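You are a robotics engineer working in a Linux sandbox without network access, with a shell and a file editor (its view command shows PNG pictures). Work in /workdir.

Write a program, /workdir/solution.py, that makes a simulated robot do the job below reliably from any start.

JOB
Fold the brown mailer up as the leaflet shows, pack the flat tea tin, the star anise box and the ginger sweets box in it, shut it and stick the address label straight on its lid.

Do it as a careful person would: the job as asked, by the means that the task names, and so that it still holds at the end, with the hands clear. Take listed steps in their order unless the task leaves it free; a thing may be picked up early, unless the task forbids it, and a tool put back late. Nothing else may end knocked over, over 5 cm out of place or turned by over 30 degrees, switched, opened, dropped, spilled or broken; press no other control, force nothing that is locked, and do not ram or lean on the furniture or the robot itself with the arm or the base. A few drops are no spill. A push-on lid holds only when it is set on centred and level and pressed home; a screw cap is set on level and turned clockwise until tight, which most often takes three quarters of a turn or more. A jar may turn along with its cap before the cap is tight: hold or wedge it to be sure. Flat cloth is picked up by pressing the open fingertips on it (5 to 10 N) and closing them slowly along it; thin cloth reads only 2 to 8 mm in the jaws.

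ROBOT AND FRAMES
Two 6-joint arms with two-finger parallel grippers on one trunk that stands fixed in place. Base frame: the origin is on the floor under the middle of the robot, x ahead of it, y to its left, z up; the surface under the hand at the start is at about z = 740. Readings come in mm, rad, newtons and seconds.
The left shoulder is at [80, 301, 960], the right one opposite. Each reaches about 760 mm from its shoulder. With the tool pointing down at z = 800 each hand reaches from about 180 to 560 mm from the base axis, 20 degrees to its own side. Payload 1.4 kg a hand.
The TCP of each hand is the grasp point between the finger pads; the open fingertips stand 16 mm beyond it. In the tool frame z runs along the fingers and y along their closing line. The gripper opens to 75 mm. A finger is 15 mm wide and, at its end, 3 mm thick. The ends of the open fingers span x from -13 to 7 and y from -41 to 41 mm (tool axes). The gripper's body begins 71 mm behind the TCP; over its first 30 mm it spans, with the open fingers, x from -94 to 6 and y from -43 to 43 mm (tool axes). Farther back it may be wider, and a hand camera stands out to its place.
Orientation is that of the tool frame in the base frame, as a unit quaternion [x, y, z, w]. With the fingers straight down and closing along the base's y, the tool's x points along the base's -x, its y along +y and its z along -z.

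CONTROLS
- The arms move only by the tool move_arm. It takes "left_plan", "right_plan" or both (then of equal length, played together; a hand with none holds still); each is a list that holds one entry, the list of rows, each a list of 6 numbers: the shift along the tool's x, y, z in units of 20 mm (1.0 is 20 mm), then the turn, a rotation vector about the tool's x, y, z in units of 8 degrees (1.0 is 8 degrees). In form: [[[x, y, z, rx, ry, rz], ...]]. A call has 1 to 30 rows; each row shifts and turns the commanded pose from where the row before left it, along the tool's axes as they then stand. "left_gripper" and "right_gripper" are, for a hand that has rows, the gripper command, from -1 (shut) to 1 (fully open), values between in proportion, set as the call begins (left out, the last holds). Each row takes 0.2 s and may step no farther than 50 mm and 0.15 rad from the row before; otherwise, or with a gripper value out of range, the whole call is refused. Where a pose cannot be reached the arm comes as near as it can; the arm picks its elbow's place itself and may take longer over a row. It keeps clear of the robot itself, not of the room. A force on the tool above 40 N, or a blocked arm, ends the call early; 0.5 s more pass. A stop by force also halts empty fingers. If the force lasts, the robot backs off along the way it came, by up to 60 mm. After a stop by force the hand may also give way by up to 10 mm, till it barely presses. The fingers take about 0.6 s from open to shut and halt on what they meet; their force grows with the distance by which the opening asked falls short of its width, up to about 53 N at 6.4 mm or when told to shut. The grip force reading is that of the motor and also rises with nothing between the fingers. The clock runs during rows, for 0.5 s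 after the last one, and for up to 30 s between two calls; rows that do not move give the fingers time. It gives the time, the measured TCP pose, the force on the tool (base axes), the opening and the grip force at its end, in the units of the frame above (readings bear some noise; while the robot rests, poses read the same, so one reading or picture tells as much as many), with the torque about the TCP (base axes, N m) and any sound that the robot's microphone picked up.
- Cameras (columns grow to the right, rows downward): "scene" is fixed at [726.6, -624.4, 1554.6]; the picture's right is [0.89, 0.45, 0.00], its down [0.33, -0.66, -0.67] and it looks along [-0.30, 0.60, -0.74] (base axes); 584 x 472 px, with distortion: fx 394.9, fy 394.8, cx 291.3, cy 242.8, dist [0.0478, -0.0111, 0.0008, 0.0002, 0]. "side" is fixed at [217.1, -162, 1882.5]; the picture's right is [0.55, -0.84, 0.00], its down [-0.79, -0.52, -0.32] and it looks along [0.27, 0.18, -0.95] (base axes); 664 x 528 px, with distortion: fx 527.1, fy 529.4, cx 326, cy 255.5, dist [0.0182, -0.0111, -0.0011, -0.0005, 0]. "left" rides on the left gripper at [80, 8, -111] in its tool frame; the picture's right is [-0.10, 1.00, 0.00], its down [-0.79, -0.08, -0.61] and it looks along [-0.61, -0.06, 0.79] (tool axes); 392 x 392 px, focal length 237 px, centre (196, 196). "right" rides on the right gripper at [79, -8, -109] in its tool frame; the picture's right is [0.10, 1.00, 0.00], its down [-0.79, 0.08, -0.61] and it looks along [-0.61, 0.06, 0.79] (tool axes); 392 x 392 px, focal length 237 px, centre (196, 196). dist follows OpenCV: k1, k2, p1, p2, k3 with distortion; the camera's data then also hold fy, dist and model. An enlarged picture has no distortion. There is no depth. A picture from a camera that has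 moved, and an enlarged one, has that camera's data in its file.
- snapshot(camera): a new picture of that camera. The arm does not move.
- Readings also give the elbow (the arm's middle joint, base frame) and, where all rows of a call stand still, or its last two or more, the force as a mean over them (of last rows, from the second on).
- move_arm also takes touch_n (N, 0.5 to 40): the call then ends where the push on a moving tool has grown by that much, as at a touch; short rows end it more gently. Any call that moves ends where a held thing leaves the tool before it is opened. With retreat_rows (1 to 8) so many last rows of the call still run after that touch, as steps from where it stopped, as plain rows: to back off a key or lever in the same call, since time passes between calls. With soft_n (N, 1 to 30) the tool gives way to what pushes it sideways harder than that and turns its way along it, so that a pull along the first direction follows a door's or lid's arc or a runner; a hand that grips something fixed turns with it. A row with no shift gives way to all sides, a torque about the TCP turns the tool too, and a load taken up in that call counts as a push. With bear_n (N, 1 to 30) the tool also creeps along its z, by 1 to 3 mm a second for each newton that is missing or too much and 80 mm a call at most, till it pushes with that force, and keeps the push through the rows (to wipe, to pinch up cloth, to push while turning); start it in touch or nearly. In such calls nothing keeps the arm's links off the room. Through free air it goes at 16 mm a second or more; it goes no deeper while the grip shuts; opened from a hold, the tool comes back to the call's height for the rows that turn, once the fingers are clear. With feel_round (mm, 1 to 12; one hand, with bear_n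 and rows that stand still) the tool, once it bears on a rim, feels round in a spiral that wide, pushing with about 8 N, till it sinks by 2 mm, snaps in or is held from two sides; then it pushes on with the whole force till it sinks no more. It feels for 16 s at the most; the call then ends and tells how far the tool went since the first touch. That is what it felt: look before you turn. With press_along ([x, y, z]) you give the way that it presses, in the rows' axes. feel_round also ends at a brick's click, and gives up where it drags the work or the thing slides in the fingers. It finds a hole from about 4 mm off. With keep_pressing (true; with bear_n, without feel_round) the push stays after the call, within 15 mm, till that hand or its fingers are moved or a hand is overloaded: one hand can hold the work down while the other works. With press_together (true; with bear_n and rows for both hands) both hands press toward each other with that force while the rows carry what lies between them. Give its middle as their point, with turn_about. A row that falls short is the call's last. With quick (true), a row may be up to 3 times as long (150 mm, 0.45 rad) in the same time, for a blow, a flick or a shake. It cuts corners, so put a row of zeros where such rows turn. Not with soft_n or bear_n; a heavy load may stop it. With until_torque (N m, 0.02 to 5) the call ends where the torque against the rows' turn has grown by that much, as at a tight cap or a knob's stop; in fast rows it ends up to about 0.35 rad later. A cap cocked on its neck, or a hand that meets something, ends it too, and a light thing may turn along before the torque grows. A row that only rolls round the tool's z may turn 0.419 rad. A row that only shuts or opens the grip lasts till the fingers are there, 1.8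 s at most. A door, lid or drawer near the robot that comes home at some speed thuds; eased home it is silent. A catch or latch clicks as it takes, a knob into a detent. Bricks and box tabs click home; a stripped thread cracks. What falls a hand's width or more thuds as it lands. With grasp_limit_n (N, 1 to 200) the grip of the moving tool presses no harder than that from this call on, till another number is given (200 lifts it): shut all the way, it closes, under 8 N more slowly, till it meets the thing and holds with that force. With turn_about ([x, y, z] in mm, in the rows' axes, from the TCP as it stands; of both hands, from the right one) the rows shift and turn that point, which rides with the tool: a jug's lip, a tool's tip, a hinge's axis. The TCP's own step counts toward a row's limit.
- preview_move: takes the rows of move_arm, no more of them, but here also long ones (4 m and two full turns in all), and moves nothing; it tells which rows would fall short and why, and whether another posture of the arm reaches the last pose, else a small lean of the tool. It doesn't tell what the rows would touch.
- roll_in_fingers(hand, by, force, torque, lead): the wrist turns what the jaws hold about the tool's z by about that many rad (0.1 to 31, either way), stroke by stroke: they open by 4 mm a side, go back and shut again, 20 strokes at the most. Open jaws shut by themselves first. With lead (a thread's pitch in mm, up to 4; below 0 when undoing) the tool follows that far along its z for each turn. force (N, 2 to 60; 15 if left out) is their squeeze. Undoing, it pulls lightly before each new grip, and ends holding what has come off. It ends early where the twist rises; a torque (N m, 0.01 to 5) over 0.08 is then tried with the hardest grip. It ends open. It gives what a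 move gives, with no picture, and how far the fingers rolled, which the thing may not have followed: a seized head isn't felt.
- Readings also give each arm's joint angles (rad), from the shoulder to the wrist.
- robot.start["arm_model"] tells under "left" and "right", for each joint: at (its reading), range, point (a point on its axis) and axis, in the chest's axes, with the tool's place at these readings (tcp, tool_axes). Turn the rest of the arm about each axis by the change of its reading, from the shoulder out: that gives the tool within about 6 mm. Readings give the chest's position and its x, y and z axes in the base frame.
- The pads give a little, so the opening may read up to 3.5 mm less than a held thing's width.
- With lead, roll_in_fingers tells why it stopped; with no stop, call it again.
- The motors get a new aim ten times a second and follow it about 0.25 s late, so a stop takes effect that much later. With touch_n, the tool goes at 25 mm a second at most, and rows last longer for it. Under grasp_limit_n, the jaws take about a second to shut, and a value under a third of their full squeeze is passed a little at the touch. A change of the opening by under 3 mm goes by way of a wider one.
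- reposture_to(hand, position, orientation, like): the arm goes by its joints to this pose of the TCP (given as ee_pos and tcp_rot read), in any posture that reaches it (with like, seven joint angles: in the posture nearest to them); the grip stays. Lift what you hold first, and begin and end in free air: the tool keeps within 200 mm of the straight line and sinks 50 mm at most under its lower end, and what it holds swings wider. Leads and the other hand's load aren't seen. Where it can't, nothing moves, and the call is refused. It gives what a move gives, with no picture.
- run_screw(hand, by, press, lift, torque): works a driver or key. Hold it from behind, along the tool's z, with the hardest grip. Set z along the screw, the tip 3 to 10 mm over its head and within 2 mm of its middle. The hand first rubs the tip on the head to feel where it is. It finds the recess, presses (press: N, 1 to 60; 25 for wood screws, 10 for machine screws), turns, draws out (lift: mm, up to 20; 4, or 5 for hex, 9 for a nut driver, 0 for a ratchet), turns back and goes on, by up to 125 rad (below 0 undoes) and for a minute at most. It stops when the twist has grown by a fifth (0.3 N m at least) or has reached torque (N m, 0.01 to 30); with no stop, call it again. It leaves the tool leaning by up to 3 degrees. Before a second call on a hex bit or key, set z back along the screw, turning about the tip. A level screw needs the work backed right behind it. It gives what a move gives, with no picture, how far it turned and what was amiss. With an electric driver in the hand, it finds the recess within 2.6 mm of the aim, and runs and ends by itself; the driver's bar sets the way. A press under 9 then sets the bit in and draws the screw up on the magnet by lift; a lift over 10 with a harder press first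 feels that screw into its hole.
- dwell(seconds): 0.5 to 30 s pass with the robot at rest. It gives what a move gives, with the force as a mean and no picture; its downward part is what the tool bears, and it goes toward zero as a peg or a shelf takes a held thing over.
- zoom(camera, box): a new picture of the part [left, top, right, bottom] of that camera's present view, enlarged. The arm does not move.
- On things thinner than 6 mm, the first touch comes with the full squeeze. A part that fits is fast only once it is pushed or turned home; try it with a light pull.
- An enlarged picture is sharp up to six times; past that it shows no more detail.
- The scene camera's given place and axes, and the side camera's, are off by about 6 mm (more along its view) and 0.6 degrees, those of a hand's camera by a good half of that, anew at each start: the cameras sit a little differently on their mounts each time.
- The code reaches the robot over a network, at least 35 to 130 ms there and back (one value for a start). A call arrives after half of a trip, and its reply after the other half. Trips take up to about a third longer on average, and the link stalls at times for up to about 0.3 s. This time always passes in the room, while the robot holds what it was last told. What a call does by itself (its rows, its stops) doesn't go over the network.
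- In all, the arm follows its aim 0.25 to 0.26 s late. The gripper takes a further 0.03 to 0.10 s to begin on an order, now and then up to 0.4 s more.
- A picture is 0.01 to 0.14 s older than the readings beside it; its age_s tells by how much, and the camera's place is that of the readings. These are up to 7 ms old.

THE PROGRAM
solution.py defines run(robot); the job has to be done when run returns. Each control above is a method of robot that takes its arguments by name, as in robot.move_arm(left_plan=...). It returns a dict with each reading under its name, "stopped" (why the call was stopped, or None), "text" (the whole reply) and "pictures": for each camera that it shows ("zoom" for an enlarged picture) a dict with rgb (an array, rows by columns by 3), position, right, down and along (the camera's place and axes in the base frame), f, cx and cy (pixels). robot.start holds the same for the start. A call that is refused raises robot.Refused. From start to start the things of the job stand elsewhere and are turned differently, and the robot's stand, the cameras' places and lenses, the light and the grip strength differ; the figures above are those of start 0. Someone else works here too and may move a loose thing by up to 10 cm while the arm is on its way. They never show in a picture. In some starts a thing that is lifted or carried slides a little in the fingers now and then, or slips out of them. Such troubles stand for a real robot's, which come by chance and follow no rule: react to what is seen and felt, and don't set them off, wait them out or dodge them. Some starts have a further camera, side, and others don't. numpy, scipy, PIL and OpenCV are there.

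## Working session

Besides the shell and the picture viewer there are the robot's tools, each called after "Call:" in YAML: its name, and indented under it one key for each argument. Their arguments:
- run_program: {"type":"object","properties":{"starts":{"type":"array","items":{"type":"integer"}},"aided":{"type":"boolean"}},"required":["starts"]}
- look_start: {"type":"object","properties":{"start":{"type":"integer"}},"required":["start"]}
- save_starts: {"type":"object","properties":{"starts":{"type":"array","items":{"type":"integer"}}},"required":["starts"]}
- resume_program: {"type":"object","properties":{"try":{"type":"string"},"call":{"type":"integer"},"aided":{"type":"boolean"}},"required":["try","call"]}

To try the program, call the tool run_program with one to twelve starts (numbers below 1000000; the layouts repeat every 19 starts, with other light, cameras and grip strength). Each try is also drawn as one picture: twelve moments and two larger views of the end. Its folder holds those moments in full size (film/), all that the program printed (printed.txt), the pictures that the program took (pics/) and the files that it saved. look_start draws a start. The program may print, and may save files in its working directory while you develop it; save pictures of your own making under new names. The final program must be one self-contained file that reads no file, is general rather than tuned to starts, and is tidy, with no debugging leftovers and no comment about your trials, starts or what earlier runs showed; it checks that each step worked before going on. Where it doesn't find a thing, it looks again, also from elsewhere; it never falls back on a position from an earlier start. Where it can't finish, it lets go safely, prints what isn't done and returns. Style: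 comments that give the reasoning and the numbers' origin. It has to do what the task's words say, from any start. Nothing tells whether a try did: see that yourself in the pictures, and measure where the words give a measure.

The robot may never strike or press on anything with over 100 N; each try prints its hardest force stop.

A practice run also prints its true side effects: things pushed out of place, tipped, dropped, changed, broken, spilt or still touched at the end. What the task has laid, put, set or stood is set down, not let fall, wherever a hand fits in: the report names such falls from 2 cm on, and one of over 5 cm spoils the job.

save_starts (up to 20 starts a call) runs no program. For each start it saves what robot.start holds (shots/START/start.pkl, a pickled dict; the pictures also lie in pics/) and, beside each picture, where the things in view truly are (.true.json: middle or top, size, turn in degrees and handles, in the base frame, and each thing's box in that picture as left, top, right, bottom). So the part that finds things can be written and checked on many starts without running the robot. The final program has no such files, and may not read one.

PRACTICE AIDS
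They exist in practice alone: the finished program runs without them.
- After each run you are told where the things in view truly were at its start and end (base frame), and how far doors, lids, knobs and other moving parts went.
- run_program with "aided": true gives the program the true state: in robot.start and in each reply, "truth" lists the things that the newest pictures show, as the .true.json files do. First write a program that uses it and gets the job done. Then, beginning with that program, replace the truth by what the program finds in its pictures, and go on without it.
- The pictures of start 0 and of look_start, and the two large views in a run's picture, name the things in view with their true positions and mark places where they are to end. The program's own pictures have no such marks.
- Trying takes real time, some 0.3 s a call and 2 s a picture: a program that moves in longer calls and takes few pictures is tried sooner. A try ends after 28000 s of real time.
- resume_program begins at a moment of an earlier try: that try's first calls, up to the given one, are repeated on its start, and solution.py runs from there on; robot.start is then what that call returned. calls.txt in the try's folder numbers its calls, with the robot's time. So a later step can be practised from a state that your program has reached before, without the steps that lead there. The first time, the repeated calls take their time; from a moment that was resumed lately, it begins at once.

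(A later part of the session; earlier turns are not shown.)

```bash
cd /workdir; cat src/70_fold.py src/75_lid.py
```

```text
# ---------------------------------------------------------------- folding the tray

LOCKED_SIDE = {"front ear": 90.0, "back ear": 90.0, "wall": 90.0, "rim": 83.0, "liner": 97.0}


class Folder(Packer):
    def ensure(self, name, least, step, *arguments, wish=0.0):
        """Repeat a step till this crease is seen to stand at the least angle that will do, and up to twice for the one wished."""
        for goal in (wish, wish, 0, 0):
            if self.angles[name] < max(least, goal):
                step(*arguments)
        if self.angles[name] < least:
            raise Trouble(f"the {name} would not stay folded")

    def tipped(self, panel, angles):
        """The state in which a panel next to the floor stays flat on the table and all the rest rises."""
        angles = {**self.angles, **angles}
        return self.place @ inverse(folded(angles)[panel]), angles

    def lift_wing(self, side):
        s, wing = SIGN[side], side + " wing"
        for overtravel in (10, 12, 8, 14, 10, 12):
            self.hold(OTHER[side], "lid", [(-s * x, 195) for x in (0, 25, 50)], force=16)
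            self.pry_wing(side, s, overtravel)
            self.look({wing: 12})
            if self.angles[wing] > 7.5:
                choices = [(skew, dip, flip) for skew in range(-36, 37, 6) for dip in (31, 35, 39) for flip in (1, -1)]
                ways = [[self.place @ hand((s * x, 197, z), toward(90 + s * 90 + skew, -dip), flip * toward(skew + 90))
                         for x, z in ((160, 15), (152, 2.2), (132, 2.2))] for skew, dip, flip in choices]
                way = self.best(side, ways, 0, "get under the wing", [wing, "table"], [(c[0] / 30) ** 2 + c[1] / 5 for c in choices])
                self.travel(side, way[0], opening=0)
                self.go(side, *way[1:], step=7)
                return
        raise Trouble("no edge of the blank came off the table")

    def start_front(self, side):
        s, wing = SIGN[side], side + " wing"
        self.lift_wing(side)
        sag = {wing: self.angles[wing] + 5, "lid": 3, "back": 6}
        states = [self.bent()] + [self.tipped("front", {**sag, "front": a}) for a in range(0, 56, 5)]
        states[1:1] = [self.bent(**{name: (a + self.angles.get(name, 0)) / 2 for name, a in sag.items()})]
        self.hold(OTHER[side], "front", [(s * 30, -80)], states)
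        self.sweep(side, [(s * x, 197) for x in (134, 128, 122, 116)], states, (1.5, 1.8), back_to=4, start=self.arms[side].goal)
        self.look({"front": 15}, lying="front")

    def start_back(self, side):
        """Held down by its bent front, the blank stands up like a seesaw, and a finger gets under its far end."""
        s = SIGN[side]
        if self.angles["front"] >= 10:
            self.place, self.angles = self.tipped("front", {})
            self.hold(OTHER[side], "front", [(s * 30, -80)])
            self.look({"front": 15}, lying="front")
        self.ensure("front", 10, self.start_front, side)
        flat = self.place @ folded(self.angles)["front"]
        self.approach(side, self.stroke(side, 3 * [(s * 62, 256)], [(flat, {**self.angles, "back": a}) for a in (12, 20, 30)])[0])
        self.let_go(OTHER[side])
        self.place = flat
        self.angles.update(front=self.angles["front"] + 6, back=0.0, lid=0.0)
        self.push_back(side, 105, start=self.arms[side].goal)

    def push_back(self, side, end, start=None):
        s, rest = SIGN[side], self.angles["back"]
        states = [self.bent(back=max(rest, 12))] + [self.bent(back=a, lid=8) for a in np.linspace(rest + 12, end, 10)]
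        panel, spot = ("floor", (-s * 40, -10)) if end < 120 else (OTHER[side] + " wall", (-s * 135, -25))
        if end > 100:
            self.hold(OTHER[side], panel, [spot], states, force=18, lean=45)
        spots = [(s * 62, np.interp(angles["back"], (106, 135), (256, 116))) for _, angles in states]
        self.crease(side, "back", spots, states, (1.5, 2.4 if end < 120 else 11), start=start)

    def push_front(self, side, end):
        s = SIGN[side]
        states = [self.bent(front=a) for a in np.linspace(self.angles["front"], end, 8)]
        if end < 120:
            self.hold(OTHER[side], "floor", [(-s * 25, -10)], states, force=20, lean=45)
            self.crease(side, "front", [(s * 68, y) for y in (-123, -120, -118)], states, (6, 8))
        else:
            self.hold(OTHER[side], OTHER[side] + " wall", [(-s * 102, 25)], states, force=20, lean=45)
            self.crease(side, "front", [(-s * 5, -112)], states, (2, 12))

    def crease(self, side, name, spots, states, push, start=None):
        end = states[-1][1][name]
        self.farthest[name] = max(self.farthest.get(name, 0), end if end > 120 else end - 14)
        rest = min(springs_back_to(self.farthest[name]), end)
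        back_to = sum(angles[name] < rest - 6 for _, angles in states[1:])
        self.sweep(side, spots, states, push, back_to, wait=CREEP * (end > 120), start=start)
        self.look({name: rest})

    def push_ear(self, side, wall, end):
        s, t, ear = SIGN[side], 1 if wall == "back" else -1, f"{side} {wall} ear"
        # The path rises as if the wall leant outward: an ear that is pressed down jams on the floor.
        leans = self.angles[wall], min(self.angles[wall], 71 if wall == "back" else 85)
        # An ear that a hand has brushed may stand farther out than is seen.
        first = self.angles[ear] - 8
        states = [self.bent(**{ear: a, wall: np.interp(a, (0, 35), leans)}) for a in (first, *np.linspace(first + 12, end, 11))]
        self.crease(side, ear, [(s * 134, t * 83)], states, (2.5, 3.3))

    def grip_front(self, side, later=()):
        """Pinch the front wall upright, with room for the mailer's later states too."""
        choices = [(x, a, s) for x in (30, 45) for a in range(-40, 56, 5) for s in (1, -1)]
        # In the packed box the fingertips stay above the goods.
        height = 44 if self.locked else 36
        grasps = [pose((SIGN[side] * x, -59.1, height)) @ turn(Y, SIGN[side] * a) @ hand((0, 0, 0), -Z, s * X) for x, a, s in choices]
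        self.park(OTHER[side])
        for _ in range(3):
            self.let_go(side)
            states = [(place, {**angles, "front": 90}) for place, angles in (self.bent(), *later)]
            T = self.best(side, [[place @ G for place, _ in states] for G in grasps], 4, "hold the front wall", ["front"],
                          [((a - 45) / 14) ** 2 for _, a, _ in choices], states)[0]
            outward = pose(-35 * np.cos(np.radians(self.angles["front"])) * self.place[:3, 1])
            self.travel(side, pose(55 * Z) @ outward @ T, opening=44)
            self.holding[side] = 22, [50 * Z - 20 * T[:3, 2]]
            if self.go(side, outward @ T, T, step=12) and self.pinch(side):
                return self.look({"front": 90})
            self.let_go(side)
            self.look({"front": 85})
        raise Trouble("the front wall could not be pinched")

    def pinch(self, side):
        """Shut the fingers, and tell whether one thickness of card is between them; it reads about 2 mm."""
        self.set_opening(side, 0, grasp_limit_n=200)
        note("pinch", side)
        return 0.8 < self.arms[side].opening < 6

    def bend_pinched(self, side, panel, grips, far, rest, push):
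        """Pinch a panel in the best of these grips, take the creases to the angles far, and ease them back to where they rest."""
        def between(a, b, n):
            return [self.bent(**{name: a[name] + t * (b[name] - a[name]) for name in far}) for t in np.linspace(0, 1, n)]

        states = [self.bent(), *between(self.angles, far, 8), *between(far, rest, 3), self.bent(**rest)]
        frames = [place @ folded(angles)[panel] for place, angles in states]
        ways = [[F @ grip @ pose(-42 * Z * (k in (0, len(frames) - 1))) for k, F in enumerate(frames)] for grip in grips]
        way = self.best(side, ways, 10, "bend the " + panel, [panel], states=states)
        self.travel(side, way[0], opening=40)
        if self.go(side, way[1], step=12) and self.pinch(side):
            self.go(side, *(pressing(side, T, push * self.place[:3, 1]) for T in way[2:9]), step=8, swing=5)
            note("swept", side)
            self.call("dwell", seconds=CREEP)
            self.go(side, *way[10:12], step=10)
        self.set_opening(side, 30)
        self.go(side, self.arms[side].goal @ pose(-42 * Z))
        self.look(rest)

    def square_back(self, side):
        """Stand the back upright by one wing of its lid, and take the bend out of that wing."""
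        s, wing = SIGN[side], side + " wing"
        grips = [hand((s * 108, 190, CARD / 2), toward(-90 - s * lean), flip * X) for lean in range(15, 66, 10) for flip in (1, -1)]
        self.bend_pinched(side, wing, grips, {"back": 92, "lid": -2, wing: -22}, {"back": 87, "lid": 1, wing: -2}, -1)

    def fold_ears(self, side):
        """Turn one side's ears in. Then tilt the box onto that side, which bends its wall up off the table."""
        s = SIGN[side]
        tilts = [WORK_PLACE @ pose(-1.2 * s * a * X) @ turn(Y, s * a, (s * 93.3, 0, 0)) for a in (0, 20, 40, 20, 0)]
        self.grip_front(OTHER[side], [(place, self.angles) for place in tilts])
        if self.angles[OTHER[side] + " back ear"] < 45:
            # While no ear props the back wall, a fresh crease pushes it over; a short stroke loosens the crease.
            self.ensure(side + " back ear", 5, self.push_ear, side, "back", 58)
        for wall in ("back", "front"):
            self.ensure(f"{side} {wall} ear", 68, self.push_ear, side, wall, 138)
        self.ensure(side + " wall", 8, self.carry, OTHER[side], tilts, {side + " wall": 13})

    def raise_side(self, side):
        s, wall, rim, liner = SIGN[side], side + " wall", side + " rim", side + " liner"
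        states = [self.bent(**{wall: a}) for a in np.linspace(self.angles[wall], 92, 7)]
        self.crease(side, wall, [(s * 222, -10)], states, (1.5, 2.2))

    def roll(self, side, opening, leans):
        """Stand a side wall up and turn its liner inward with one of the open fingers. Returns the poses of the stages.

        leans gives, for each turn of the liner against the wall, how far the hand leans outward.
        """
        s, wall, rim, liner = SIGN[side], side + " wall", side + " rim", side + " liner"
        rest, curl = self.angles[wall], self.angles.get(rim, 0) + self.angles.get(liner, 0)
        lean = np.interp(curl, list(leans), list(leans.values()))
        stages = [(w, curl, max(lean + (90 - w) / 4, 90 - w - curl)) for w in (rest - 5, (rest + 90) / 2, 90)]
        stages += [(90, a, out) for a, out in leans.items() if a > curl + 5]
        states = [self.bent(**{wall: w, rim: 0.6 * a, liner: 0.4 * a}) for w, a, _ in stages]
        frames = [folded(angles)[liner] for _, angles in states]
        # While the wall is low, the liner's edge rests on the finger's tapering back and the tip stands off.
        tips = [pose(apply(F, (s * 211, 0.3 * (90 - w), -0.45 * max(105 - w - a - out, 0)))) @ turn(Y, s * out)
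                for F, (w, a, out) in zip(frames, stages)]
        choices = [(y, lean, flip) for y in (-16, -6, 4) for lean in (18, 25, 32, 39) for flip in (1, -1)]
        ways = [[self.place @ T @ pose((s * opening / 2, y, 0)) @ turn(X, lean) @ hand((0, 0, 0), -Z, flip * Y) for T in tips]
                for y, lean, flip in choices]
        way = self.best(side, ways, opening, "roll the liner over", (wall, rim, liner), [abs(c[0]) / 30 for c in choices], states)
        self.travel(side, way[0] @ pose(-20 * Z), opening=opening)
        self.go(side, *way[:3], step=8, swing=4)
        for T, F in zip(way[3:], frames[3:]):
            self.go(side, pressing(side, T, 6 * (self.place @ F)[:3, 2]), step=8, swing=4)
            note("roll", side)
        return way

    def roll_liner(self, side):
        s = SIGN[side]
        upright = self.roll(side, 60, {20: 42, 50: 33, 70: 28, 90: 22, 108: 12, 122: 0})[-1][:3, :3]

        def astride(opening, z):
            return pose(apply(self.place, (s * (95 - opening / 2), -6, z)) - upright @ TIP, upright)

        self.heard = ""
        for opening, z in ((43, 50), (34, 42), (25, 34), (19, 27), (14, 21), (0, 16)):
            self.go(side, pressing(side, astride(max(opening, 9), z), -5 * Z), opening=opening, step=4, grasp_limit_n=15)
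            note("roll", side)
        # The liner's edge now stands on the floor. Each squeeze lifts it and brings it nearer, till a wipe sets the tabs in.
        for squeeze in (12, 17, 21, 25, 28, 30):
            if self.heard.count("click") < 2:
                self.go(side, astride(16, 18), opening=16)
                self.go(side, astride(12, 30))
                self.go(side, astride(9, 30), opening=0, grasp_limit_n=squeeze)
                note("squeezed", side)
                self.go(side, pressing(side, astride(9, 20), -min(squeeze, 22) * Z), step=3)
                note("wiped", side)
        locked = self.heard.count("click") >= 2
        self.go(side, astride(9, 20), opening=24 if locked else 60, grasp_limit_n=200)
        self.holding[side] = 22 * locked, [65 * Z]
        if locked:
            self.locked.update({f"{side} {name}": a for name, a in LOCKED_SIDE.items()})
            self.angles.update(self.locked)
        else:
            self.let_go(side)
            self.look({side + " wall": 70, side + " rim": 65, side + " liner": 45})

    def carry(self, side, places, expected={}):
        """Lift the box by the wall that this hand pinches, and take it through these places."""
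        way = [pose(6 * Z) @ self.place, pose(6 * Z) @ places[0], *places]
        self.go(side, *(way @ inverse(self.place) @ self.arms[side].goal), step=12, swing=5)
        self.place = places[-1]
        self.look(expected)


# ---------------------------------------------------------------- shutting the lid

class Closer(Folder):
    def push_wing(self, side, end):
        wing = side + " wing"
        states = [self.bent()] + [self.bent(**{wing: a, "lid": self.angles["lid"] + 7 * np.cos(np.radians(a))})
                                  for a in np.linspace(self.angles.get(wing, 0) + 10, end, 11)]
        self.crease(side, wing, [(SIGN[side] * 132, 188)], states, (3.5, 4.5))

    def bend_flap(self, side):
        """Pinch the flap and turn it forward. The wrist doesn't go far enough for that, so the lid is leant back too."""
        s = SIGN[side]
        grips = [hand((s * x, 282, CARD / 2), toward(-90 - s * lean), flip * X) for x in (35, 50) for lean in range(25, 62, 6) for flip in (1, -1)]
        self.bend_pinched(side, "flap", grips, {"lid": -27, "flap": 101}, {"lid": -5, "flap": 58}, 4)

    def turn_wings_in(self, end):
        """A wing has to come to rest at 83 degrees or more, or it lands on the side wall's rim."""
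        for side in ("right", "left"):
            self.grip_front(OTHER[side], [self.bent(flap=75)] * (side == "left"))
            if not within(self.place, PACK_PLACE, 25, 8):
                self.carry(OTHER[side], [PACK_PLACE])
            self.push_wing(side, end)
            self.ensure(side + " wing", 74, self.push_wing, side, end + 4, wish=84)

    def tuck(self, side):
        """Catch the flap and the lid as a wedge between the fingertips, lower it into the box and press the lid shut."""
        s, arm, lid, rest = SIGN[side], self.arms[side], self.angles["lid"], self.angles["flap"]

        def behind_flap(a, opening, tilt):
            on_flap = spin(0, np.radians(a)) @ (0, np.interp(a, (90, 126), (51, 47)), -CARD / 2)
            return (0, 242.8, CARD / 2) + on_flap - spin(0, np.radians(-tilt)) @ Z * opening

        # Each stage: the angles of lid and flap, the opening, the hand's tilt off the lid and its outer fingertip.
        wedge = behind_flap(126, 42, 20)
        catch = [(lid, max(a, rest), 62, 0, behind_flap(a, 62, 0)) for a in (rest - 14, max(60, rest - 8), 85, 107, 124)]
        catch += [(max(lid, 5), 126, 50, 10, behind_flap(126, 50, 10)), (max(lid, 10), 126, 46, 20, wedge)]
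        # The flap is squeezed no more than it needs: what spring it keeps is what holds the lid shut.
        lower = [(a, 126, opening, 20, wedge) for a, opening in ((20, 46), (36, 46), (52, 45), (68, 43)) if a > lid]
        on_lid = wedge * (1, 1, 0)
        release = [(a, 110, opening, dip + a - 90, on_lid) for a, opening, dip in ((70, 45, 58), (72, 51, 68), (74, 58, 76), (77, 68, 80))]
        stages = catch + lower + release + [(a, 180 - a, 68, a - 10, on_lid) for a in (84, 90)]
        # Pulled by the lid, the back comes upright. By then the other hand is out of the way.
        backs = np.interp([stage[0] for stage in stages], (10, 20), (self.angles["back"], 90))
        states = [(*self.bent(lid=a, flap=b, back=backs[k]), k >= len(catch)) for k, (a, b, *_) in enumerate(stages)]
        choices = [(lean, flip) for lean in (20, 30, 40, 47) for flip in (1, -1)]
        ways = [[self.place @ folded(angles)["lid"] @ pose(tip) @ turn(X, -tilt) @ hand((0, 0, opening / 2), toward(-90 - s * lean), flip * X)
                 for (_, angles, _), (_, _, opening, tilt, tip) in zip(states, stages)] for lean, flip in choices]
        way = self.best(side, ways, [stage[2] for stage in stages], "tuck the flap in", ("flap", "lid"), [c[0] / 40 for c in choices], states)
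        self.travel(side, way[0], opening=62)
        way = inverse(self.place) @ way
        for k, (angle, _, opening, *_) in list(enumerate(stages))[1:]:
            if k == len(catch):
                if not self.wedged(side, catch[-1][0]):
                    return self.leave_wedge(side, catch[-1][0], 60)
                self.chock(OTHER[side], self.place @ way[k::2])
            T, frame = self.place @ way[k], self.place @ folded(states[k][1])["lid"]
            push = -4 * Z if k < len(catch) else 4 * frame[:3, 2] - np.interp(angle, (20, 60), (5, 0)) * frame[:3, 1]
            aim = pressing(side, T, push)
            # The call ends early where the flap slips off the finger, as it is meant to.
            if not self.go(side, aim, opening=opening, step=8, swing=5):
                self.go(side, aim, opening=opening)
            note("swept" if k in (2, 4, 6, 8, 10, 12, 14) else "lid", side)
            # The lid's spring keeps the fingers 6 to 11 mm above their aim; a wing that rides on its rim, 17 or more.
            if angle == release[0][0] and apply(arm.pose, TIP)[2] - apply(aim, TIP)[2] > 14.5:
                self.go(side, *self.place @ way[k - 1:len(catch) - 2:-1], step=8, swing=5)
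                self.leave_wedge(side, 15, 80)
                return self.turn_wings_in(148)
        self.go(side, *(pressing(side, T, -force * Z) for force in (8, 14)), step=4)
        self.call("dwell", seconds=CREEP)
        self.go(side, T, pose(10 * Z) @ T, step=3)
        self.go(side, pose(70 * Z) @ T, opening=75)
        self.let_go(OTHER[side])
        self.angles["back"] = 90.0
        self.look({"lid": 90, "flap": 90})

    def wedged(self, side, lid):
        """Take the other hand out of the lid's way, and tell by its camera whether this one has caught the flap."""
        self.let_go(OTHER[side])
        self.look({"lid": lid, "flap": 125}, busy=side)
        return self.angles["flap"] > 100

    def chock(self, side, passing):
        """Set the fingertips against the foot of the front wall, clear of the other hand in the poses that it is to pass.

        The lid's crease is stiffer than the box's grip on the table, so the box would slide along with the lid.
        """
        poses, cost = touch_poses(self.place @ folded({"front": 90})["front"], "front", (SIGN[side] * 15, -72), OUTER)
        obstacles = {**self.obstacles(side), **{k: Balls(*arm_balls(OTHER[side], T, 68)) for k, T in enumerate(passing)}}
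        cost[cost < 9] += strain(self.arms[side], poses[cost < 9], 0, obstacles, ("front", "floor", "table"))
        T = poses[np.argmin(cost)]
        note("chock", stance(T), cost.min().round(1))
        if cost.min() < 9:
            self.approach(side, T)
            self.holding[side] = 0, [(self.clear_of(side, T) - T)[:3, 3]]

    def leave_wedge(self, side, lid, flap):
        self.holding[side] = 75, [-100 * self.arms[side].pose[:3, 2]]
        self.let_go(side)
        self.let_go(OTHER[side])
        self.look({"lid": lid, "flap": flap})

    def press_lid(self, side):
        states = [self.bent(lid=a, flap=180 - a) for a in np.linspace(self.angles["lid"], 92, 4)]
        self.sweep(side, [(0, 215)], states, (8, 20))
        self.look({"lid": 90, "flap": 90})
```

```bash
cd /workdir; cat src/78_label.py src/80_job.py; cat exp/dev.py exp/a.py
```

```text
# ---------------------------------------------------------------- the label

# Where the leaflet's view from above has it.
LABEL_ON_LID = pose((20, 0, 70.5))
HOVER = pose(25 * Z)
# The jaws pinch the end that juts out of the feeder. That end stays straight, and the paper bends 18 mm farther on.
LABEL_PINCH, LABEL_BEND = -33.0, -15.0


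def label_pinch(tilt, skew, flip):
    """The hand's pose in the frame of a label that lies flat but for its pinched end."""
    return turn(X, -tilt, LABEL_BEND * Y) @ hand(LABEL_PINCH * Y, toward(90 + skew), flip * X)


def label_raised(slope):
    """The shift of the pinched end when the label stands on its far edge at this slope."""
    return pose((LABEL_SIZE[1] / 2 - LABEL_BEND) * (Y + toward(-90, slope)))


def label_slope(pinch):
    """The label hangs 7 degrees steeper than the jaws."""
    return np.degrees(np.arccos(abs(pinch[2, 1]))) + 7


class Labeller(Closer):
    def spot_feeder(self):
        """Look at the feeder from close by, and tell whether the label is on it."""
        side, near = "right", self.things["feeder"] @ LABEL_ON_FEEDER
        view = self.watch(side, near[:3, 3], near[:3, 3] + 215 * Z + 95 * unit((ARM_BASE[side] - near[:3, 3]) * (1, 1, 0)))
        *spot, yaw = spot_of(near)
        T, shares = LOOKS["feeder"].seek([view], np.add(spot, -110), np.add(spot, 110), (yaw - 60, yaw + 60))
        note("found", "feeder", T, shares)
        if shares[0] > 0.5:
            self.things["feeder"] = T
        return shares[0] > 0.5

    def label_offset(self, expected):
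        """How the label lies off its expected pose, within its plane, as the left hand sees it; None if it doesn't."""
        for viewpoint in ((-10, 60, 230), (-70, 130, 270)):
            view = self.watch("left", expected[:3, 3], expected[:3, 3] + viewpoint)
            note("views", "label", [view])
            view.camera = pose(TABLE_Z * Z) @ inverse(expected) @ view.camera
            T, shares = LOOKS["label"].seek([view], (-32, -32), (32, 32), (-45, 46))
            note("label at", spot_of(T), shares * 100)
            if shares[0] > 0.4:
                return pose(-TABLE_Z * Z) @ T
        return None

    def peel_label(self):
        """Peel the label off the feeder. Returns the hand's pose in its frame for laying it."""
        side, label, goal = "right", self.things["feeder"] @ LABEL_ON_FEEDER, self.place @ LABEL_ON_LID
        # The lower finger goes under the jutting end and raises it to the hand's tilt; only then do the jaws shut.
        openings = (32, 32, 24, 8, 0, 0, 0, 0)

        def way(take, lay, *grasp):
            T, upper, pinch = label_pinch(take, *grasp), toward(90, 90 - take), label_pinch(lay, *grasp)
            tip = apply(T, TIP)
            lower = [(0, -57, -7), (0, -33, -7), tip - 5 * Z, tip, tip + Z]
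            poses = [label @ pose(at + opening / 2 * upper - tip) @ T for at, opening in zip(lower, openings)]
            return poses + [label @ pose((0, 22, 75)) @ T, goal @ HOVER @ label_raised(label_slope(pinch)) @ pinch, goal @ pinch]

        self.label_waits = False
        choices = list(itertools.product((40, 48, 56, 64), (22, 31, 40, 48), range(-24, 65, 8), (1, -1)))
        poses = self.best(side, [way(*choice) for choice in choices], openings, "take the label", ["lid", "feeder"],
                          [(skew / 60) ** 2 + abs(take - lay) / 80 + (lay > 40) for take, lay, skew, _ in choices])
        self.travel(side, poses[0], opening=openings[0], margin=25)
        for T, opening in zip(poses[1:5], openings[1:]):
            self.go(side, T, opening=opening, step=7, grasp_limit_n=200)
        self.go(side, *(pose(z * Z + z * z / 250 * label[:3, 1]) @ poses[4] for z in (10, 25, 45)), poses[5], step=6)
        note("label", side)
        return inverse(goal) @ poses[-1]

    def hover_label(self, pinch):
        """Hold the label over its place on the lid. Returns the pose at which it should then hang."""
        hover, slope = self.place @ LABEL_ON_LID @ HOVER, label_slope(pinch)
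        # It hangs up to 75 mm below the fingers, and would take the box along if it touched its side.
        low_air = block(pose(TABLE_Z * Z), (200, -1000, 0), (1000, 1000, 115))
        self.travel("right", hover @ label_raised(slope) @ pinch, margin=40, avoid={"low air": low_air})
        return hover @ turn(X, -slope, LABEL_SIZE[1] / 2 * Y)

    def fetch_label(self):
        """Bring the label over the lid. Returns the hand's pose in its frame, and how it has shifted in the fingers."""
        if not self.spot_feeder():
            self.survey("right", ["feeder"])
            self.spot_feeder()
        for _ in range(4):
            pinch = self.peel_label()
            self.look(busy="right")
            offset = self.label_offset(self.hover_label(pinch))
            if offset is not None:
                return pinch, offset
            self.park("left")
            if not self.spot_feeder():
                break
        raise Trouble("the label is not in the fingers")

    def stick_label(self):
        pinch, offset = self.fetch_label()
        for _ in range(4):
            if self.stayed(6, 3, busy="right"):
                break
            self.hover_label(pinch)
        self.lay_label(self.place @ LABEL_ON_LID, inverse(offset), pinch)
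        for _ in range(3):
            self.dab("left", self.place @ LABEL_ON_LID, [(x, y) for y in (38, 20, 0, -22, -38) for x in (21, 0, -21)])
            self.let_go("left")
            if self.stayed(20, 10):
                break
        self.ensure("lid", 84, self.press_lid, "left", wish=87)
        offset = self.label_offset(self.place @ LABEL_ON_LID)
        self.park("left")
        if offset is None or not within(offset, np.eye(4), 15, 8):
            raise Trouble("the label does not lie straight on the lid")

    def lay_label(self, goal, correction, pinch):
        """Set the label's far edge on the lid, lower the rest, and let go while the other hand pins it."""
        side, aim = "right", goal @ correction
        self.go(side, aim @ HOVER @ label_raised(label_slope(pinch)) @ pinch)
        self.go(side, *(aim @ label_raised(a) @ pinch for a in np.linspace(label_slope(pinch), 1, 6)), step=6)
        note("label", side)
        self.dab(OTHER[side], goal, [(0, 32), (0, 12), (0, -6)])
        self.go(side, aim @ pose(-4 * Y) @ pinch, opening=9)
        self.go(side, aim @ pose((0, -20, -4)) @ pinch, aim @ pose((0, -45, 5)) @ pinch, step=6)
        self.park(side)

    def dab(self, side, frame, spots):
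        """Press on these spots one after another, and stay on the last. Wiping would drag the box along."""
        if side in self.holding:
            T = self.arms[side].pose
            self.go(side, T, pose(8 * Z) @ T)
        else:
            pressed = pose(apply(frame, (*spots[0], 0)) - STANCES @ TIP, STANCES)
            last = frame[:3, :2] @ np.subtract(spots[-1], spots[0])
            above, T, _ = self.best(side, np.stack([pose(v) @ pressed for v in (25 * Z, 0 * Z, last)], 1), 0,
                                    "press the label", ["lid"], 3 * STANCES[:, 2, 2])
            self.travel(side, above, opening=0)
        path = []
        for spot in spots:
            T = pose(apply(frame, (*spot, 0)) - T[:3, :3] @ TIP, T[:3, :3])
            path += [pose(7 * Z) @ T, T, *3 * [pressing(side, T, -7 * Z)], T, pose(7 * Z) @ T]
        self.go(side, *path[:-2], step=22)
        self.holding[side] = 0, [0 * Z, 30 * Z]


# ---------------------------------------------------------------- the job

class Job(Labeller):
    def get_bearings(self):
        """Find everything and calibrate both arms on the blank; if that is moved meanwhile, begin again."""
        for attempt in range(3):
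            self.place = None
            for arm in self.arms.values():
                arm.forget()
            try:
                self.park("right", "left")
                self.find_blank()
                for side in SIDES:
                    # While the table is unknown the hand stays high and near the body.
                    self.calibrate(side, PERCH[side] + (30, -150, -110), PERCH[side] + (210, 150, -10), 3)
                    self.survey(side, list(GOODS) if side == "left" else ["feeder", "leaflet"])
                    self.park(side)
                for side in SIDES:
                    middle = (self.place[:3, 3] + WORK_PLACE[:3, 3]) / 2
                    self.calibrate(side, middle + (-220, -220, 45), middle + (220, 220, 160), 10)
                    self.park(side)
                if self.stayed(2.5, 1):
                    return self.centre_frame()
                raise Trouble("the blank does not lie still")
            except Trouble as trouble:
                note("again", trouble)
                if attempt == 2:
                    raise

    def raise_walls(self):
        self.ensure("back", 30, self.start_back, "left")
        self.ensure("front", 38, self.push_front, "left", 105)
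        self.ensure("front", 77, self.push_front, "left", 149)
        # Once its ears are turned in the back can't be creased any farther, and under 83 degrees they block the rims.
        self.ensure("back", 78, self.push_back, "left", 149, wish=85.5)

    def turn_ears_in(self):
        self.fold_ears("right")
        self.fold_ears("left")

    def clear_liners_way(self, side):
        """A back that leans outward lifts its ear into the rim's way, and a wing that is bent forward catches the liner."""
        if not self.locked:
            self.square_back(side)
        for _ in range(2):
            wing_tip = apply(folded(self.angles)[side + " wing"], (SIGN[side] * 141.7, 190, CARD))
            if wing_tip[1] < 54:
                self.square_back(side)
            elif self.angles["back"] < 83:
                self.push_back(side, 94)

    def lock_side(self, side):
        self.ensure(side + " wall", 28, self.raise_side, side)
        for _ in range(3):
            self.clear_liners_way(side)
            self.roll_liner(side)
            if side + " liner" in self.locked:
                return
        raise Trouble(f"the {side} liner's tabs did not click into their slots")

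    def fold_left(self):
        self.lock_side("left")

    def fold_right(self):
        self.set_opening("left", 0)
        self.park("right")
        # The right hand has to get in low between the feeder and the box.
        feeder = [obstacle(name, self.things["feeder"]) for name in ("feeder", "label")]
        lane = list(itertools.product((240, 280, 320), (-20, -70), (10, 70)))
        place = max((pose(y * Y) @ WORK_PLACE for y in range(0, 91, 10)),
                    key=lambda T: min(52, *(o.distance(apply(T, lane)).min() for o in feeder)))
        self.carry("left", [place], {"right wall": 10})
        self.lock_side("right")
        self.park("right")
        self.carry("left", [PACK_PLACE])
        self.let_go("left")
        self.look()

    def pack_goods(self):
        for name, spot in PACKED.items():
            self.transfer(name, [self.place @ pose(spot)], 100 - spot[2])
        self.look()

    def shut(self):
        self.turn_wings_in(144)
        self.ensure("lid", 82, self.close_lid, "left", wish=87)

    def close_lid(self, side):
        flap_tip = apply(folded(self.angles)["flap"], (0, 305, 0))
        if flap_tip[1] > -68 and flap_tip[2] < 64:
            return self.press_lid(side)
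        # The box has to be held unless the flap lies about level, so that the push on it goes down into the table.
        if self.angles["lid"] + self.angles["flap"] > 78:
            self.park(OTHER[side])
            self.look()
        elif OTHER[side] not in self.holding:
            self.grip_front(OTHER[side], [self.bent(flap=75)])
        self.ensure("flap", 46, self.bend_flap, side)
        self.tuck(side)

    def give_up(self):
        """Set down what is carried, let go of the mailer and get the hands clear."""
        for side, arm in self.arms.items():
            try:
                if side == self.carrying:
                    self.go(side, pose((TABLE_Z - apply(arm.pose, TIP)[2]) * Z) @ arm.pose, step=8, touch_n=8)
                    self.go(side, pose(4 * Z) @ arm.goal, opening=arm.opening + 10)
                self.park(side)
            except (Trouble, self.robot.Refused) as trouble:
                print(f"The {side} hand stays where it is: {trouble}.")


def run(robot):
    job = Job(robot)
    steps = {"finding the things": [job.get_bearings],
             "folding the mailer up": [job.lay_out, job.raise_walls, job.turn_ears_in, job.fold_left, job.fold_right],
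             "packing it": [job.pack_goods], "shutting it": [job.shut], "sticking the label on": [job.stick_label]}
    try:
        for name in list(steps):
            for step in steps[name]:
                step()
            del steps[name]
    except (Trouble, robot.Refused) as trouble:
        job.give_up()
        print(f"Stopped, as {trouble}. Not done: {', '.join(steps)}.")

# ======== development harness
import sys,traceback,pickle,time,os,glob,io,itertools
np.set_printoptions(suppress=True,precision=1,linewidth=200)
NAMES={'front wall':'front','back wall':'back','lid':'lid','tuck flap':'flap'}
for s_ in('left','right'): NAMES.update({s_+' outer wall':s_+' wall',s_+' wall top':s_+' rim',s_+' inner wall':s_+' liner',s_+' lid wing':s_+' wing',s_+' front ear':s_+' front ear',s_+' back ear':s_+' back ear'})
DRY=False; VARIANT=0; RIG=None; QUIET={'scan'}; PEEK=set(); ANG={}
class Spy:
    """logs calls; keeps the last truth"""
    def __init__(s,robot): s._r=robot; s.start=robot.start; s.Refused=robot.Refused; s.last=robot.start; s.n=0; s.t=robot.start.get('time',0); s.hook=None; s.seen=[]; s.fresh={}; s.things={t['name']:t for t in robot.start.get('truth',[])}
    def __getattr__(s,name):
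        def f(**kw):
            if s.hook: s.hook()
            r=getattr(s._r,name)(**kw); s.n+=1
            s.seen=r.get('truth',[]); s.fresh.update({t['name']:t for t in s.seen if name in('snapshot','zoom')}); s.things.update({t['name']:t for t in s.seen})
            if 'left_ee_pos' in r and name not in('snapshot','zoom'):
                s.last=r; s.t=r['time']; ANG.update(truth(RIG)[1])
                ex=[l for l in r['text'].split('\n') if l and not l.startswith(('left_','right_','chest','time','stops so far')) and 'joints allow' not in l]
                if ex: print(f'  #{s.n}',' | '.join(ex).replace(' (the readings are from after the stop); the commanded pose is now the measured one','')[:200])
            return r
        return f
def truth(rig):
    ang={};B=None
    for t in rig.robot.last.get('truth',[]):
        if t['name']=='brown mailer': B=t
        elif t['name'][13:] in NAMES: ang[NAMES[t['name'][13:]]]=t['now']
    return B,ang
def thing(rig,name): return next((t for t in rig.robot.last.get('truth',[]) if name in t['name']),None)
def true_place(rig):
    t,ang=truth(rig); F=folded(ang)
    if t is None: return inverse(rig.offset)@rig.place
    P=[(np.zeros(2),t['centre'][:2])]
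    for u in rig.robot.last['truth']:
        n=NAMES.get(u['name'][13:])
        if n:
            p=PANELS[n][0]; ok=True
            while p!='floor': ok&=p in ang; p=PANELS[p][0]
            if ok: P.append((apply(F[n],(*PANELS[n][1],1.4))[:2]+(apply(F[n],[0,{'ear':94.3*(-1 if 'front' in n else 1),'ing':184.3}.get(n[-3:],0),0])-apply(F[n],[0,0,0]))[:2],u['pivot'][:2]))
    a=np.array([p[0] for p in P]);b=np.array([p[1] for p in P])
    r=least_squares(lambda x:np.r_[(apply(level_pose(x[0],x[1],0,x[2]),np.c_[a,0*a[:,0]])[:,:2]-b).ravel(),wrap(x[2]-t['yaw'])],[*t['centre'][:2],t['yaw']])
    return level_pose(r.x[0],r.x[1],740,r.x[2])
def short(n): return ''.join(w[0].upper() for w in n.split()[:-1])+n.split()[-1]
def fmt(v): return ','.join('%.0f'%x for x in v)
TOLD={}
def tell(rig,label='',side=None,full=False):
    if DRY or rig.place is None: return
    t,ang=truth(rig); s=f'#{rig.robot.n} {label}:'
    if t:
        b=f" box {fmt(t['centre'])} y{t['yaw']:.0f}"+(f" tilt{t['tilt']}" if t['tilt'] else '')
        if full or b.replace('742','741')!=TOLD.get('box'): s+=b
        TOLD['box']=b.replace('742','741')
    for n,a in sorted(ANG.items()):
        if abs(a-(0 if full else TOLD.get(n,0)))>=1: s+=f' {short(n)}={a:.0f}'; TOLD[n]=a
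    for h in ([side] if isinstance(side,str) else side or []):
        a=rig.arms[h]; B=inverse(rig.place)
        s+=f' |{h[0]} tip {fmt(apply(B@a.pose,TIP))} err {fmt(apply(B@a.pose,TIP)-apply(B@a.goal,TIP))} F {fmt(B[:3,:3]@a.force)}'+(f' op {a.opening}' if a.opening else '')
    print(s)
def stance(T):
    z=T[:3,2]; hd=heading(z); dip=np.degrees(np.arcsin(-z[2])); A=aimed((0,0,0),hd,dip)
    return '%.0f/%.0f/%.0f'%(hd,dip,np.degrees(np.arctan2(T[:3,0]@A[:3,1],T[:3,0]@A[:3,0])))
def note(label,*a):
    if label in PEEK and not DRY: peek(RIG)
    if label in QUIET: return
    if label=='path': print('   ',' '.join(k for k,_ in itertools.groupby(map(stance,a[0]))),*([] if max(a[3])<3 else ['WHY',why(a[1],a[0][np.argmax(a[3])],RIG.obstacles(a[1],*a[2][np.argmax(a[3])]),*a[4:])]))
    elif label=='tracked': tracked(RIG,*a)
    elif label=='views': dump(RIG,a[0],a[1])
    elif label=='learn': RIG.__dict__.setdefault('learnt',[]).append('%s%.0f/%.1f'%(a[0][0],*a[1]))
    elif label=='found':
        t=RIG.robot.things.get({'feeder':'address label','leaflet':'mailer leaflet'}.get(a[0],a[0])); T=inverse(RIG.offset)@a[1]; e=np.r_[(T@(LEAFLET_SHEET if a[0]=='leaflet' else np.eye(4)))[:2,3],heading(T[:3,0])]
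        if t: e-=[*t['centre'][:2],t['yaw']]; e[2]=wrap(e[2],LOOKS[a[0]].period)
        print('    found',a[0][:6],'err' if t else 'at',fmt(e),'sh',fmt(a[2]*100))
    elif label=='plan':
        if max(a[2])>1.5: print('   ',a[0][0],a[1],'cost max %.1f at %d, mean %.1f'%(max(a[2]),np.argmax(a[2]),np.mean(a[2])))
    elif len(a)==1 and isinstance(a[0],(str,tuple)) and (a[0] in SIDES or a[0]==SIDES): tell(RIG,label,a[0])
    else: print('   ',label,*a)
def zoom_at(rig,name,P,rad):
    v=rig.fixed[name]; u=v.project(P); w=v.K[0,0]*rad/np.linalg.norm(P-v.camera[:3,3]); W,H=v.size
    return rig.robot.zoom(camera=name,box=[float(np.clip(x,0,m)) for x,m in zip([u[0]-w*1.24,u[1]-w,u[0]+w*1.24,u[1]+w],[W,H,W,H])])
def peek(rig,p=(0,20,70),rad=200,cams=('scene',)):
    for c in cams: zoom_at(rig,c,apply(rig.place,p),rad)
def key(r): return '%.1f_%s_%s'%(r['time'],'_'.join('%.0f'%x for x in r['left_ee_pos']),'_'.join('%.0f'%x for x in r['right_ee_pos']))
def freeze(o):
    if isinstance(o,dict): return {k:freeze(v) for k,v in o.items()}
    if isinstance(o,(list,tuple)): return type(o)(map(freeze,o))
    if type(o).__name__ in('Arm','View','Prism'): return {'__c':type(o).__name__,**freeze({k:v for k,v in o.__dict__.items() if k not in('rgb','tones')})}
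    return o
def thaw(o):
    if isinstance(o,dict):
        d={k:thaw(v) for k,v in o.items()}
        if '__c' not in d: return d
        c=globals()[d.pop('__c')]; x=c.__new__(c); x.__dict__.update(d); return x
    if isinstance(o,(list,tuple)): return type(o)(map(thaw,o))
    return o
def begin(robot,cls):
    global RIG
    spy=Spy(robot); RIG=rig=cls(spy); rig.resumed=False; rig.tag=time.strftime('%d%H%M')+'-%04d'%(abs(int(np.sum(robot.start['pictures']['scene']['position'])*10))%10000 if 'scene' in robot.start.get('pictures',{}) else 0)
    if robot.start.get('time',1)>0:
        r=robot.start; want=np.r_[r['time']*3,r['left_ee_pos'],r['right_ee_pos']]
        fs=glob.glob('/workdir/state/%d.*.pkl'%(r['time']-.45))+glob.glob('/workdir/state/%d.*.pkl'%(r['time']+.45))
        fs=sorted(fs or glob.glob('/workdir/state/*.pkl'),key=os.path.getmtime)[::-1]
        d=[np.abs(np.array([float(x) for x in os.path.basename(f)[:-4].split('_')])*[3,1,1,1,1,1,1]-want).max() for f in fs]
        n,st=pickle.load(open(fs[int(np.argmin(d))],'rb')); spy.n=n
        if min(d)>1: print('resumed at call',n,'time',r['time'],'mismatch %.1f'%min(d))
        st=thaw(st); ANG.update(st.pop('ANG')); TOLD.update(ANG); st.pop('last_reply'); rig.__dict__.update(st); rig.resumed=True
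    done=set()
    def hook(force=False):
        k=key(spy.last)
        if DRY or spy.last is robot.start or (k in done and not force): return
        done.add(k)
        st=freeze({k:v for k,v in rig.__dict__.items() if k not in('robot','heard')})
        st['last_reply']={k:v for k,v in spy.last.items() if k!='text'}; st['ANG']=ANG; pickle.dump((spy.n,st),open(f'/workdir/state/{k}.pkl','wb'))
    spy.hook=hook
    return rig
def mark(rig,label='mark'):
    rig.call('dwell',seconds=0.5); rig.robot.hook(); tell(rig,'== '+label+' t=%.0f'%rig.robot.t,full=label=='end')
def aimed(tip,hd,dip,roll=0): return hand(tip,toward(hd,-dip),toward(hd,90-dip))@turn(Z,roll,TIP)
LOOKN=[0]
def dump(rig,kind,views,**more):
    if DRY: return
    os.makedirs('/workdir/looks',exist_ok=True)
    vs=[{'K':v.K,'camera':v.camera,'given':v.given,'png':cv2.imencode('.png',np.clip(v.rgb*.8,0,255).astype(np.uint8))[1],'mask':np.packbits(np.isnan(v.tones[...,0]))} for v in views]
    pickle.dump({'views':vs,'table':rig.table_seen,'things':rig.things,**more},open(f'/workdir/looks/{rig.tag}_{rig.robot.n:04d}_{kind}.pkl','wb'))
def undump(f):
    d=pickle.load(open(f,'rb')); V=[]
    for s in d['views']:
        v=View.__new__(View); v.K,v.camera,v.given=s['K'],s['camera'],s['given']; v.rgb=cv2.imdecode(s['png'],1).astype(np.float32)/.8
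        v.size=np.array(v.rgb.shape[1::-1]); v.tones=tones(cv2.GaussianBlur(v.rgb,(0,0),.7)); v.tones[np.unpackbits(s['mask'])[:v.rgb.size//3].reshape(v.rgb.shape[:2])>0]=np.nan; V.append(v)
    d['views']=V; return d
class Aided:
    offset=np.eye(4)
    def find_blank(self):
        super().find_blank()
        if 'brown mailer' not in self.robot.things: return
        self.robot.last['truth']=list(self.robot.things.values())
        self.offset=self.place@inverse(true_place(self)); print('offset',fmt((self.place-true_place(self))[:2,3]),'%.1f'%heading(self.offset[:3,0]))
    def centre_frame(self):
        P=self.place; super().centre_frame(); self.offset=self.place@inverse(P)@self.offset; print('centred',fmt((self.place-P)[:2,3]),'offset',fmt((self.place-inverse(self.offset)@self.place)[:2,3]))
    def pinch(self,side): return super().pinch(side) or DRY
    def look(self,expected={},lying='floor',busy=None):
        if DRY:
            flat=self.place@folded(self.angles)[lying]; self.angles={**self.angles,**expected}; self.place=laid(spot_of(flat),self.angles,lying)
            return self.park(*[h for h in SIDES if h not in (*self.holding,busy)])
        self.robot.fresh={}; self.who=sys._getframe(1).f_code.co_name
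        super().look(expected,lying,busy)
def tracked(rig,views,spot,angles,share,lying,expected,guess):
    s=f'#{rig.robot.n} look {rig.who[:6]}: {fmt(spot)} sh {share*100:.0f}'; r=rig.robot; ang={}; P=None
    if 'brown mailer' in r.fresh:
        r.last['truth']=list({**{t['name']:t for t in r.last['truth']},**r.fresh}.values()); t,ang=truth(rig); ANG.update(ang); TOLD.update(ang); P=rig.offset@true_place(rig)
        e=spot_of(inverse(P)@laid(spot,{},'floor'))
        if abs(e).max()>1.5 and lying=='floor': s+=' ERR '+fmt(e)
        if t['tilt']: s+=f" tilt{t['tilt']}"
    for n,a in angles.items():
        off=n in ang and abs(ang[n]-a)>4
        if n in expected or abs(a-rig.angles[n])>4 or (off and abs(ang[n]-a)>7): s+=f' {short(n)}={a:.0f}'+(f'/{ang[n]:.0f}' if off else '')
    print(s); dump(rig,'look',views,prior=(laid(guess,{},'floor'),{**rig.angles,**expected}),expected=expected,place=laid(spot,{},'floor') if P is None else P,angles={**angles,**ang},fresh=list(ang),tilt=0,holding=[],who=rig.who,lying=lying)
def why(side,T,obstacles,opening=0):
    m,r=arm_balls(side,T,opening); s=f'{stance(T)} room {RIG.arms[side].joints(T)[1]:.0f} q {fmt(np.degrees(RIG.arms[side].joints(T)[0]))} own {own_clearance(side,RIG.arms[side].joints(T)[0]):.0f}'
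    for n,o in obstacles.items():
        c=o.distance(m)-r; i=np.argmin(np.where(c<0,c,c/ELBOW_ROOM))
        if c[i]<0.5*ELBOW_ROOM[i]: s+=f' | {n} {c[i]:.0f}@'+(fmt(HAND_BALLS[i,[0,2]]) if i<len(HAND_BALLS) else f'arm{i-len(HAND_BALLS)}')
    return s
class J(Aided,Job): pass
STEPS='get_bearings lay_out raise_walls turn_ears_in fold_left fold_right pack_goods shut stick_label'.split()
TAIL=4
def run(robot):
    if DRY: return go(robot)
    out=sys.stdout; sys.stdout=open('log.txt','w',buffering=1); t0=time.time()
    try: go(robot)
    except Exception: print(traceback.format_exc()[-900:])
    sys.stdout=out; L=open('log.txt').read().split('\n'); print('\n'.join(L[:1]+L[1:][-TAIL:]),'real %.0f cpu %.0f'%(time.time()-t0,time.process_time()))
def go(robot,first=None,last='stick_label'):
    rig=begin(robot,J); QUIET.update(['under','path','lag','pry','push','up','set','lid','drawn','fixed'])
    print('tag',rig.tag)
    for s in STEPS[STEPS.index(first or getattr(rig,'next',STEPS[0])):STEPS.index(last)+1]:
        try: getattr(rig,s)()
        except Trouble as e: print('TROUBLE',s,e,[f.name for f in traceback.extract_tb(e.__traceback__)][2:]); break
        rig.next=(STEPS+[None])[STEPS.index(s)+1]; mark(rig,s)
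    mark(rig,'end')
```

```bash
cd /workdir; sed -n '/== pack_goods/,$p' runs/064_start128/log.txt | cut -c1-220; ls runs/064_start128 runs/064_start128/film
```

```text
#475 == pack_goods t=1120:
#478 pinch: |l tip -30,-60,44 err 0,-1,-0 F -0,-0,0 op 2.6
#481 look grip_f: 397,111,-77 sh 72 front=94
#484 swept: box 395,116,742 y-76 lid=-6 Rwing=157 |r tip 43,46,137 err -0,-3,-1 F 0,3,-0
#490 look crease: 397,112,-77 sh 69 Rwing=92
    r hold the front wall cost max 2.1 at 1, mean 1.3
#496 pinch: lid=-1 Rwing=93 |r tip 45,-59,44 err -0,0,0 F -3,3,0 op 2.6
#499 look grip_f: 398,111,-77 sh 67 front=90
#503 swept: box 396,115,742 y-77 Lwing=153 lid=-5 |l tip -43,39,137 err -1,-2,1 F -2,-6,2
#509 look crease: 398,109,-78 sh 69 ERR 2,-0,-0 Lwing=90
#512 pinch: Lwing=91 |l tip -34,61,224 err 1,-1,0 F 0,3,2 op 2.0
#513 swept: box 398,115,742 y-78 flap=96 lid=-15 |l tip -35,76,188 err 3,-2,0 F -0,-2,4 op 2.0
#521 look bend_p: 402,112,-78 sh 56 ERR -0,4,-0 front=95/90 back=85 lid=-2 flap=54
#524 swept: box 396,115,742 y-77 flap=87 lid=2 |l tip -2,59,190 err 1,-0,1 F 2,5,3 op 62.1
#526 swept: flap=122 |l tip -3,60,160 err -0,-6,3 F -1,-1,5 op 62.1
#528 swept: flap=128 lid=6 |l tip -1,42,150 err 1,5,3 F -1,-3,3 op 45.5
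  #530 right hand out of reach, approached as far as the arm can: row 2 (row 2: the arm would meet the other arm; short by 8.0 mm and 0.0 rad)
#531 resync: box 344,-66,899 y-127 tilt17 front=84 |r tip 142,-150,241 err 2,-6,-2 F -1,3,-1 op 2.0
#535 look wedged: 391,98,-88 sh 1 ERR -153,-71,38 tilt17 front=95/84 back=76 lid=11 flap=9
#535 look wedged: 401,50,-121 sh 10 ERR -121,-34,6 tilt17 front=94/84 back=74 lid=11 flap=135
#536 resync: box 314,-158,946 y-116 tilt21 back=86 lid=1 |r tip 230,-199,289 err 1,-8,-2 F -0,0,-6 op 2.0
#538 look wedged: 404,124,-110 sh 4 ERR -268,-52,6 tilt21 front=96/84 back=92/86 lid=9/1 flap=90
#540 look wedged: 404,122,-110 sh 3 ERR -130,-86,31 tilt34 front=97/84 back=92/86 lid=9/1 flap=97 Lwing=91/73
TROUBLE shut the mailer is lost from sight ['ensure', 'close_lid', 'tuck', 'wedged', 'look', 'look']
#541 == end t=1316: box 329,10,864 y-144 tilt34 back=86 flap=128 front=84 LBear=90 LFear=90 Lliner=96 Lrim=84 Lwall=90 Lwing=73 RBear=90 RFear=90 Rliner=97 Rrim=82 Rwall=90 Rwing=92
runs/064_start128:
calls.txt
film
film.png
log.txt
pics
printed.txt
solution.py

runs/064_start128/film:
00_0s.png
01_41s.png
02_72s.png
03_127s.png
04_183s.png
05_288s.png
06_421s.png
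07_621s.png
08_735s.png
09_915s.png
10_1070s.png
11_1316s.png
```

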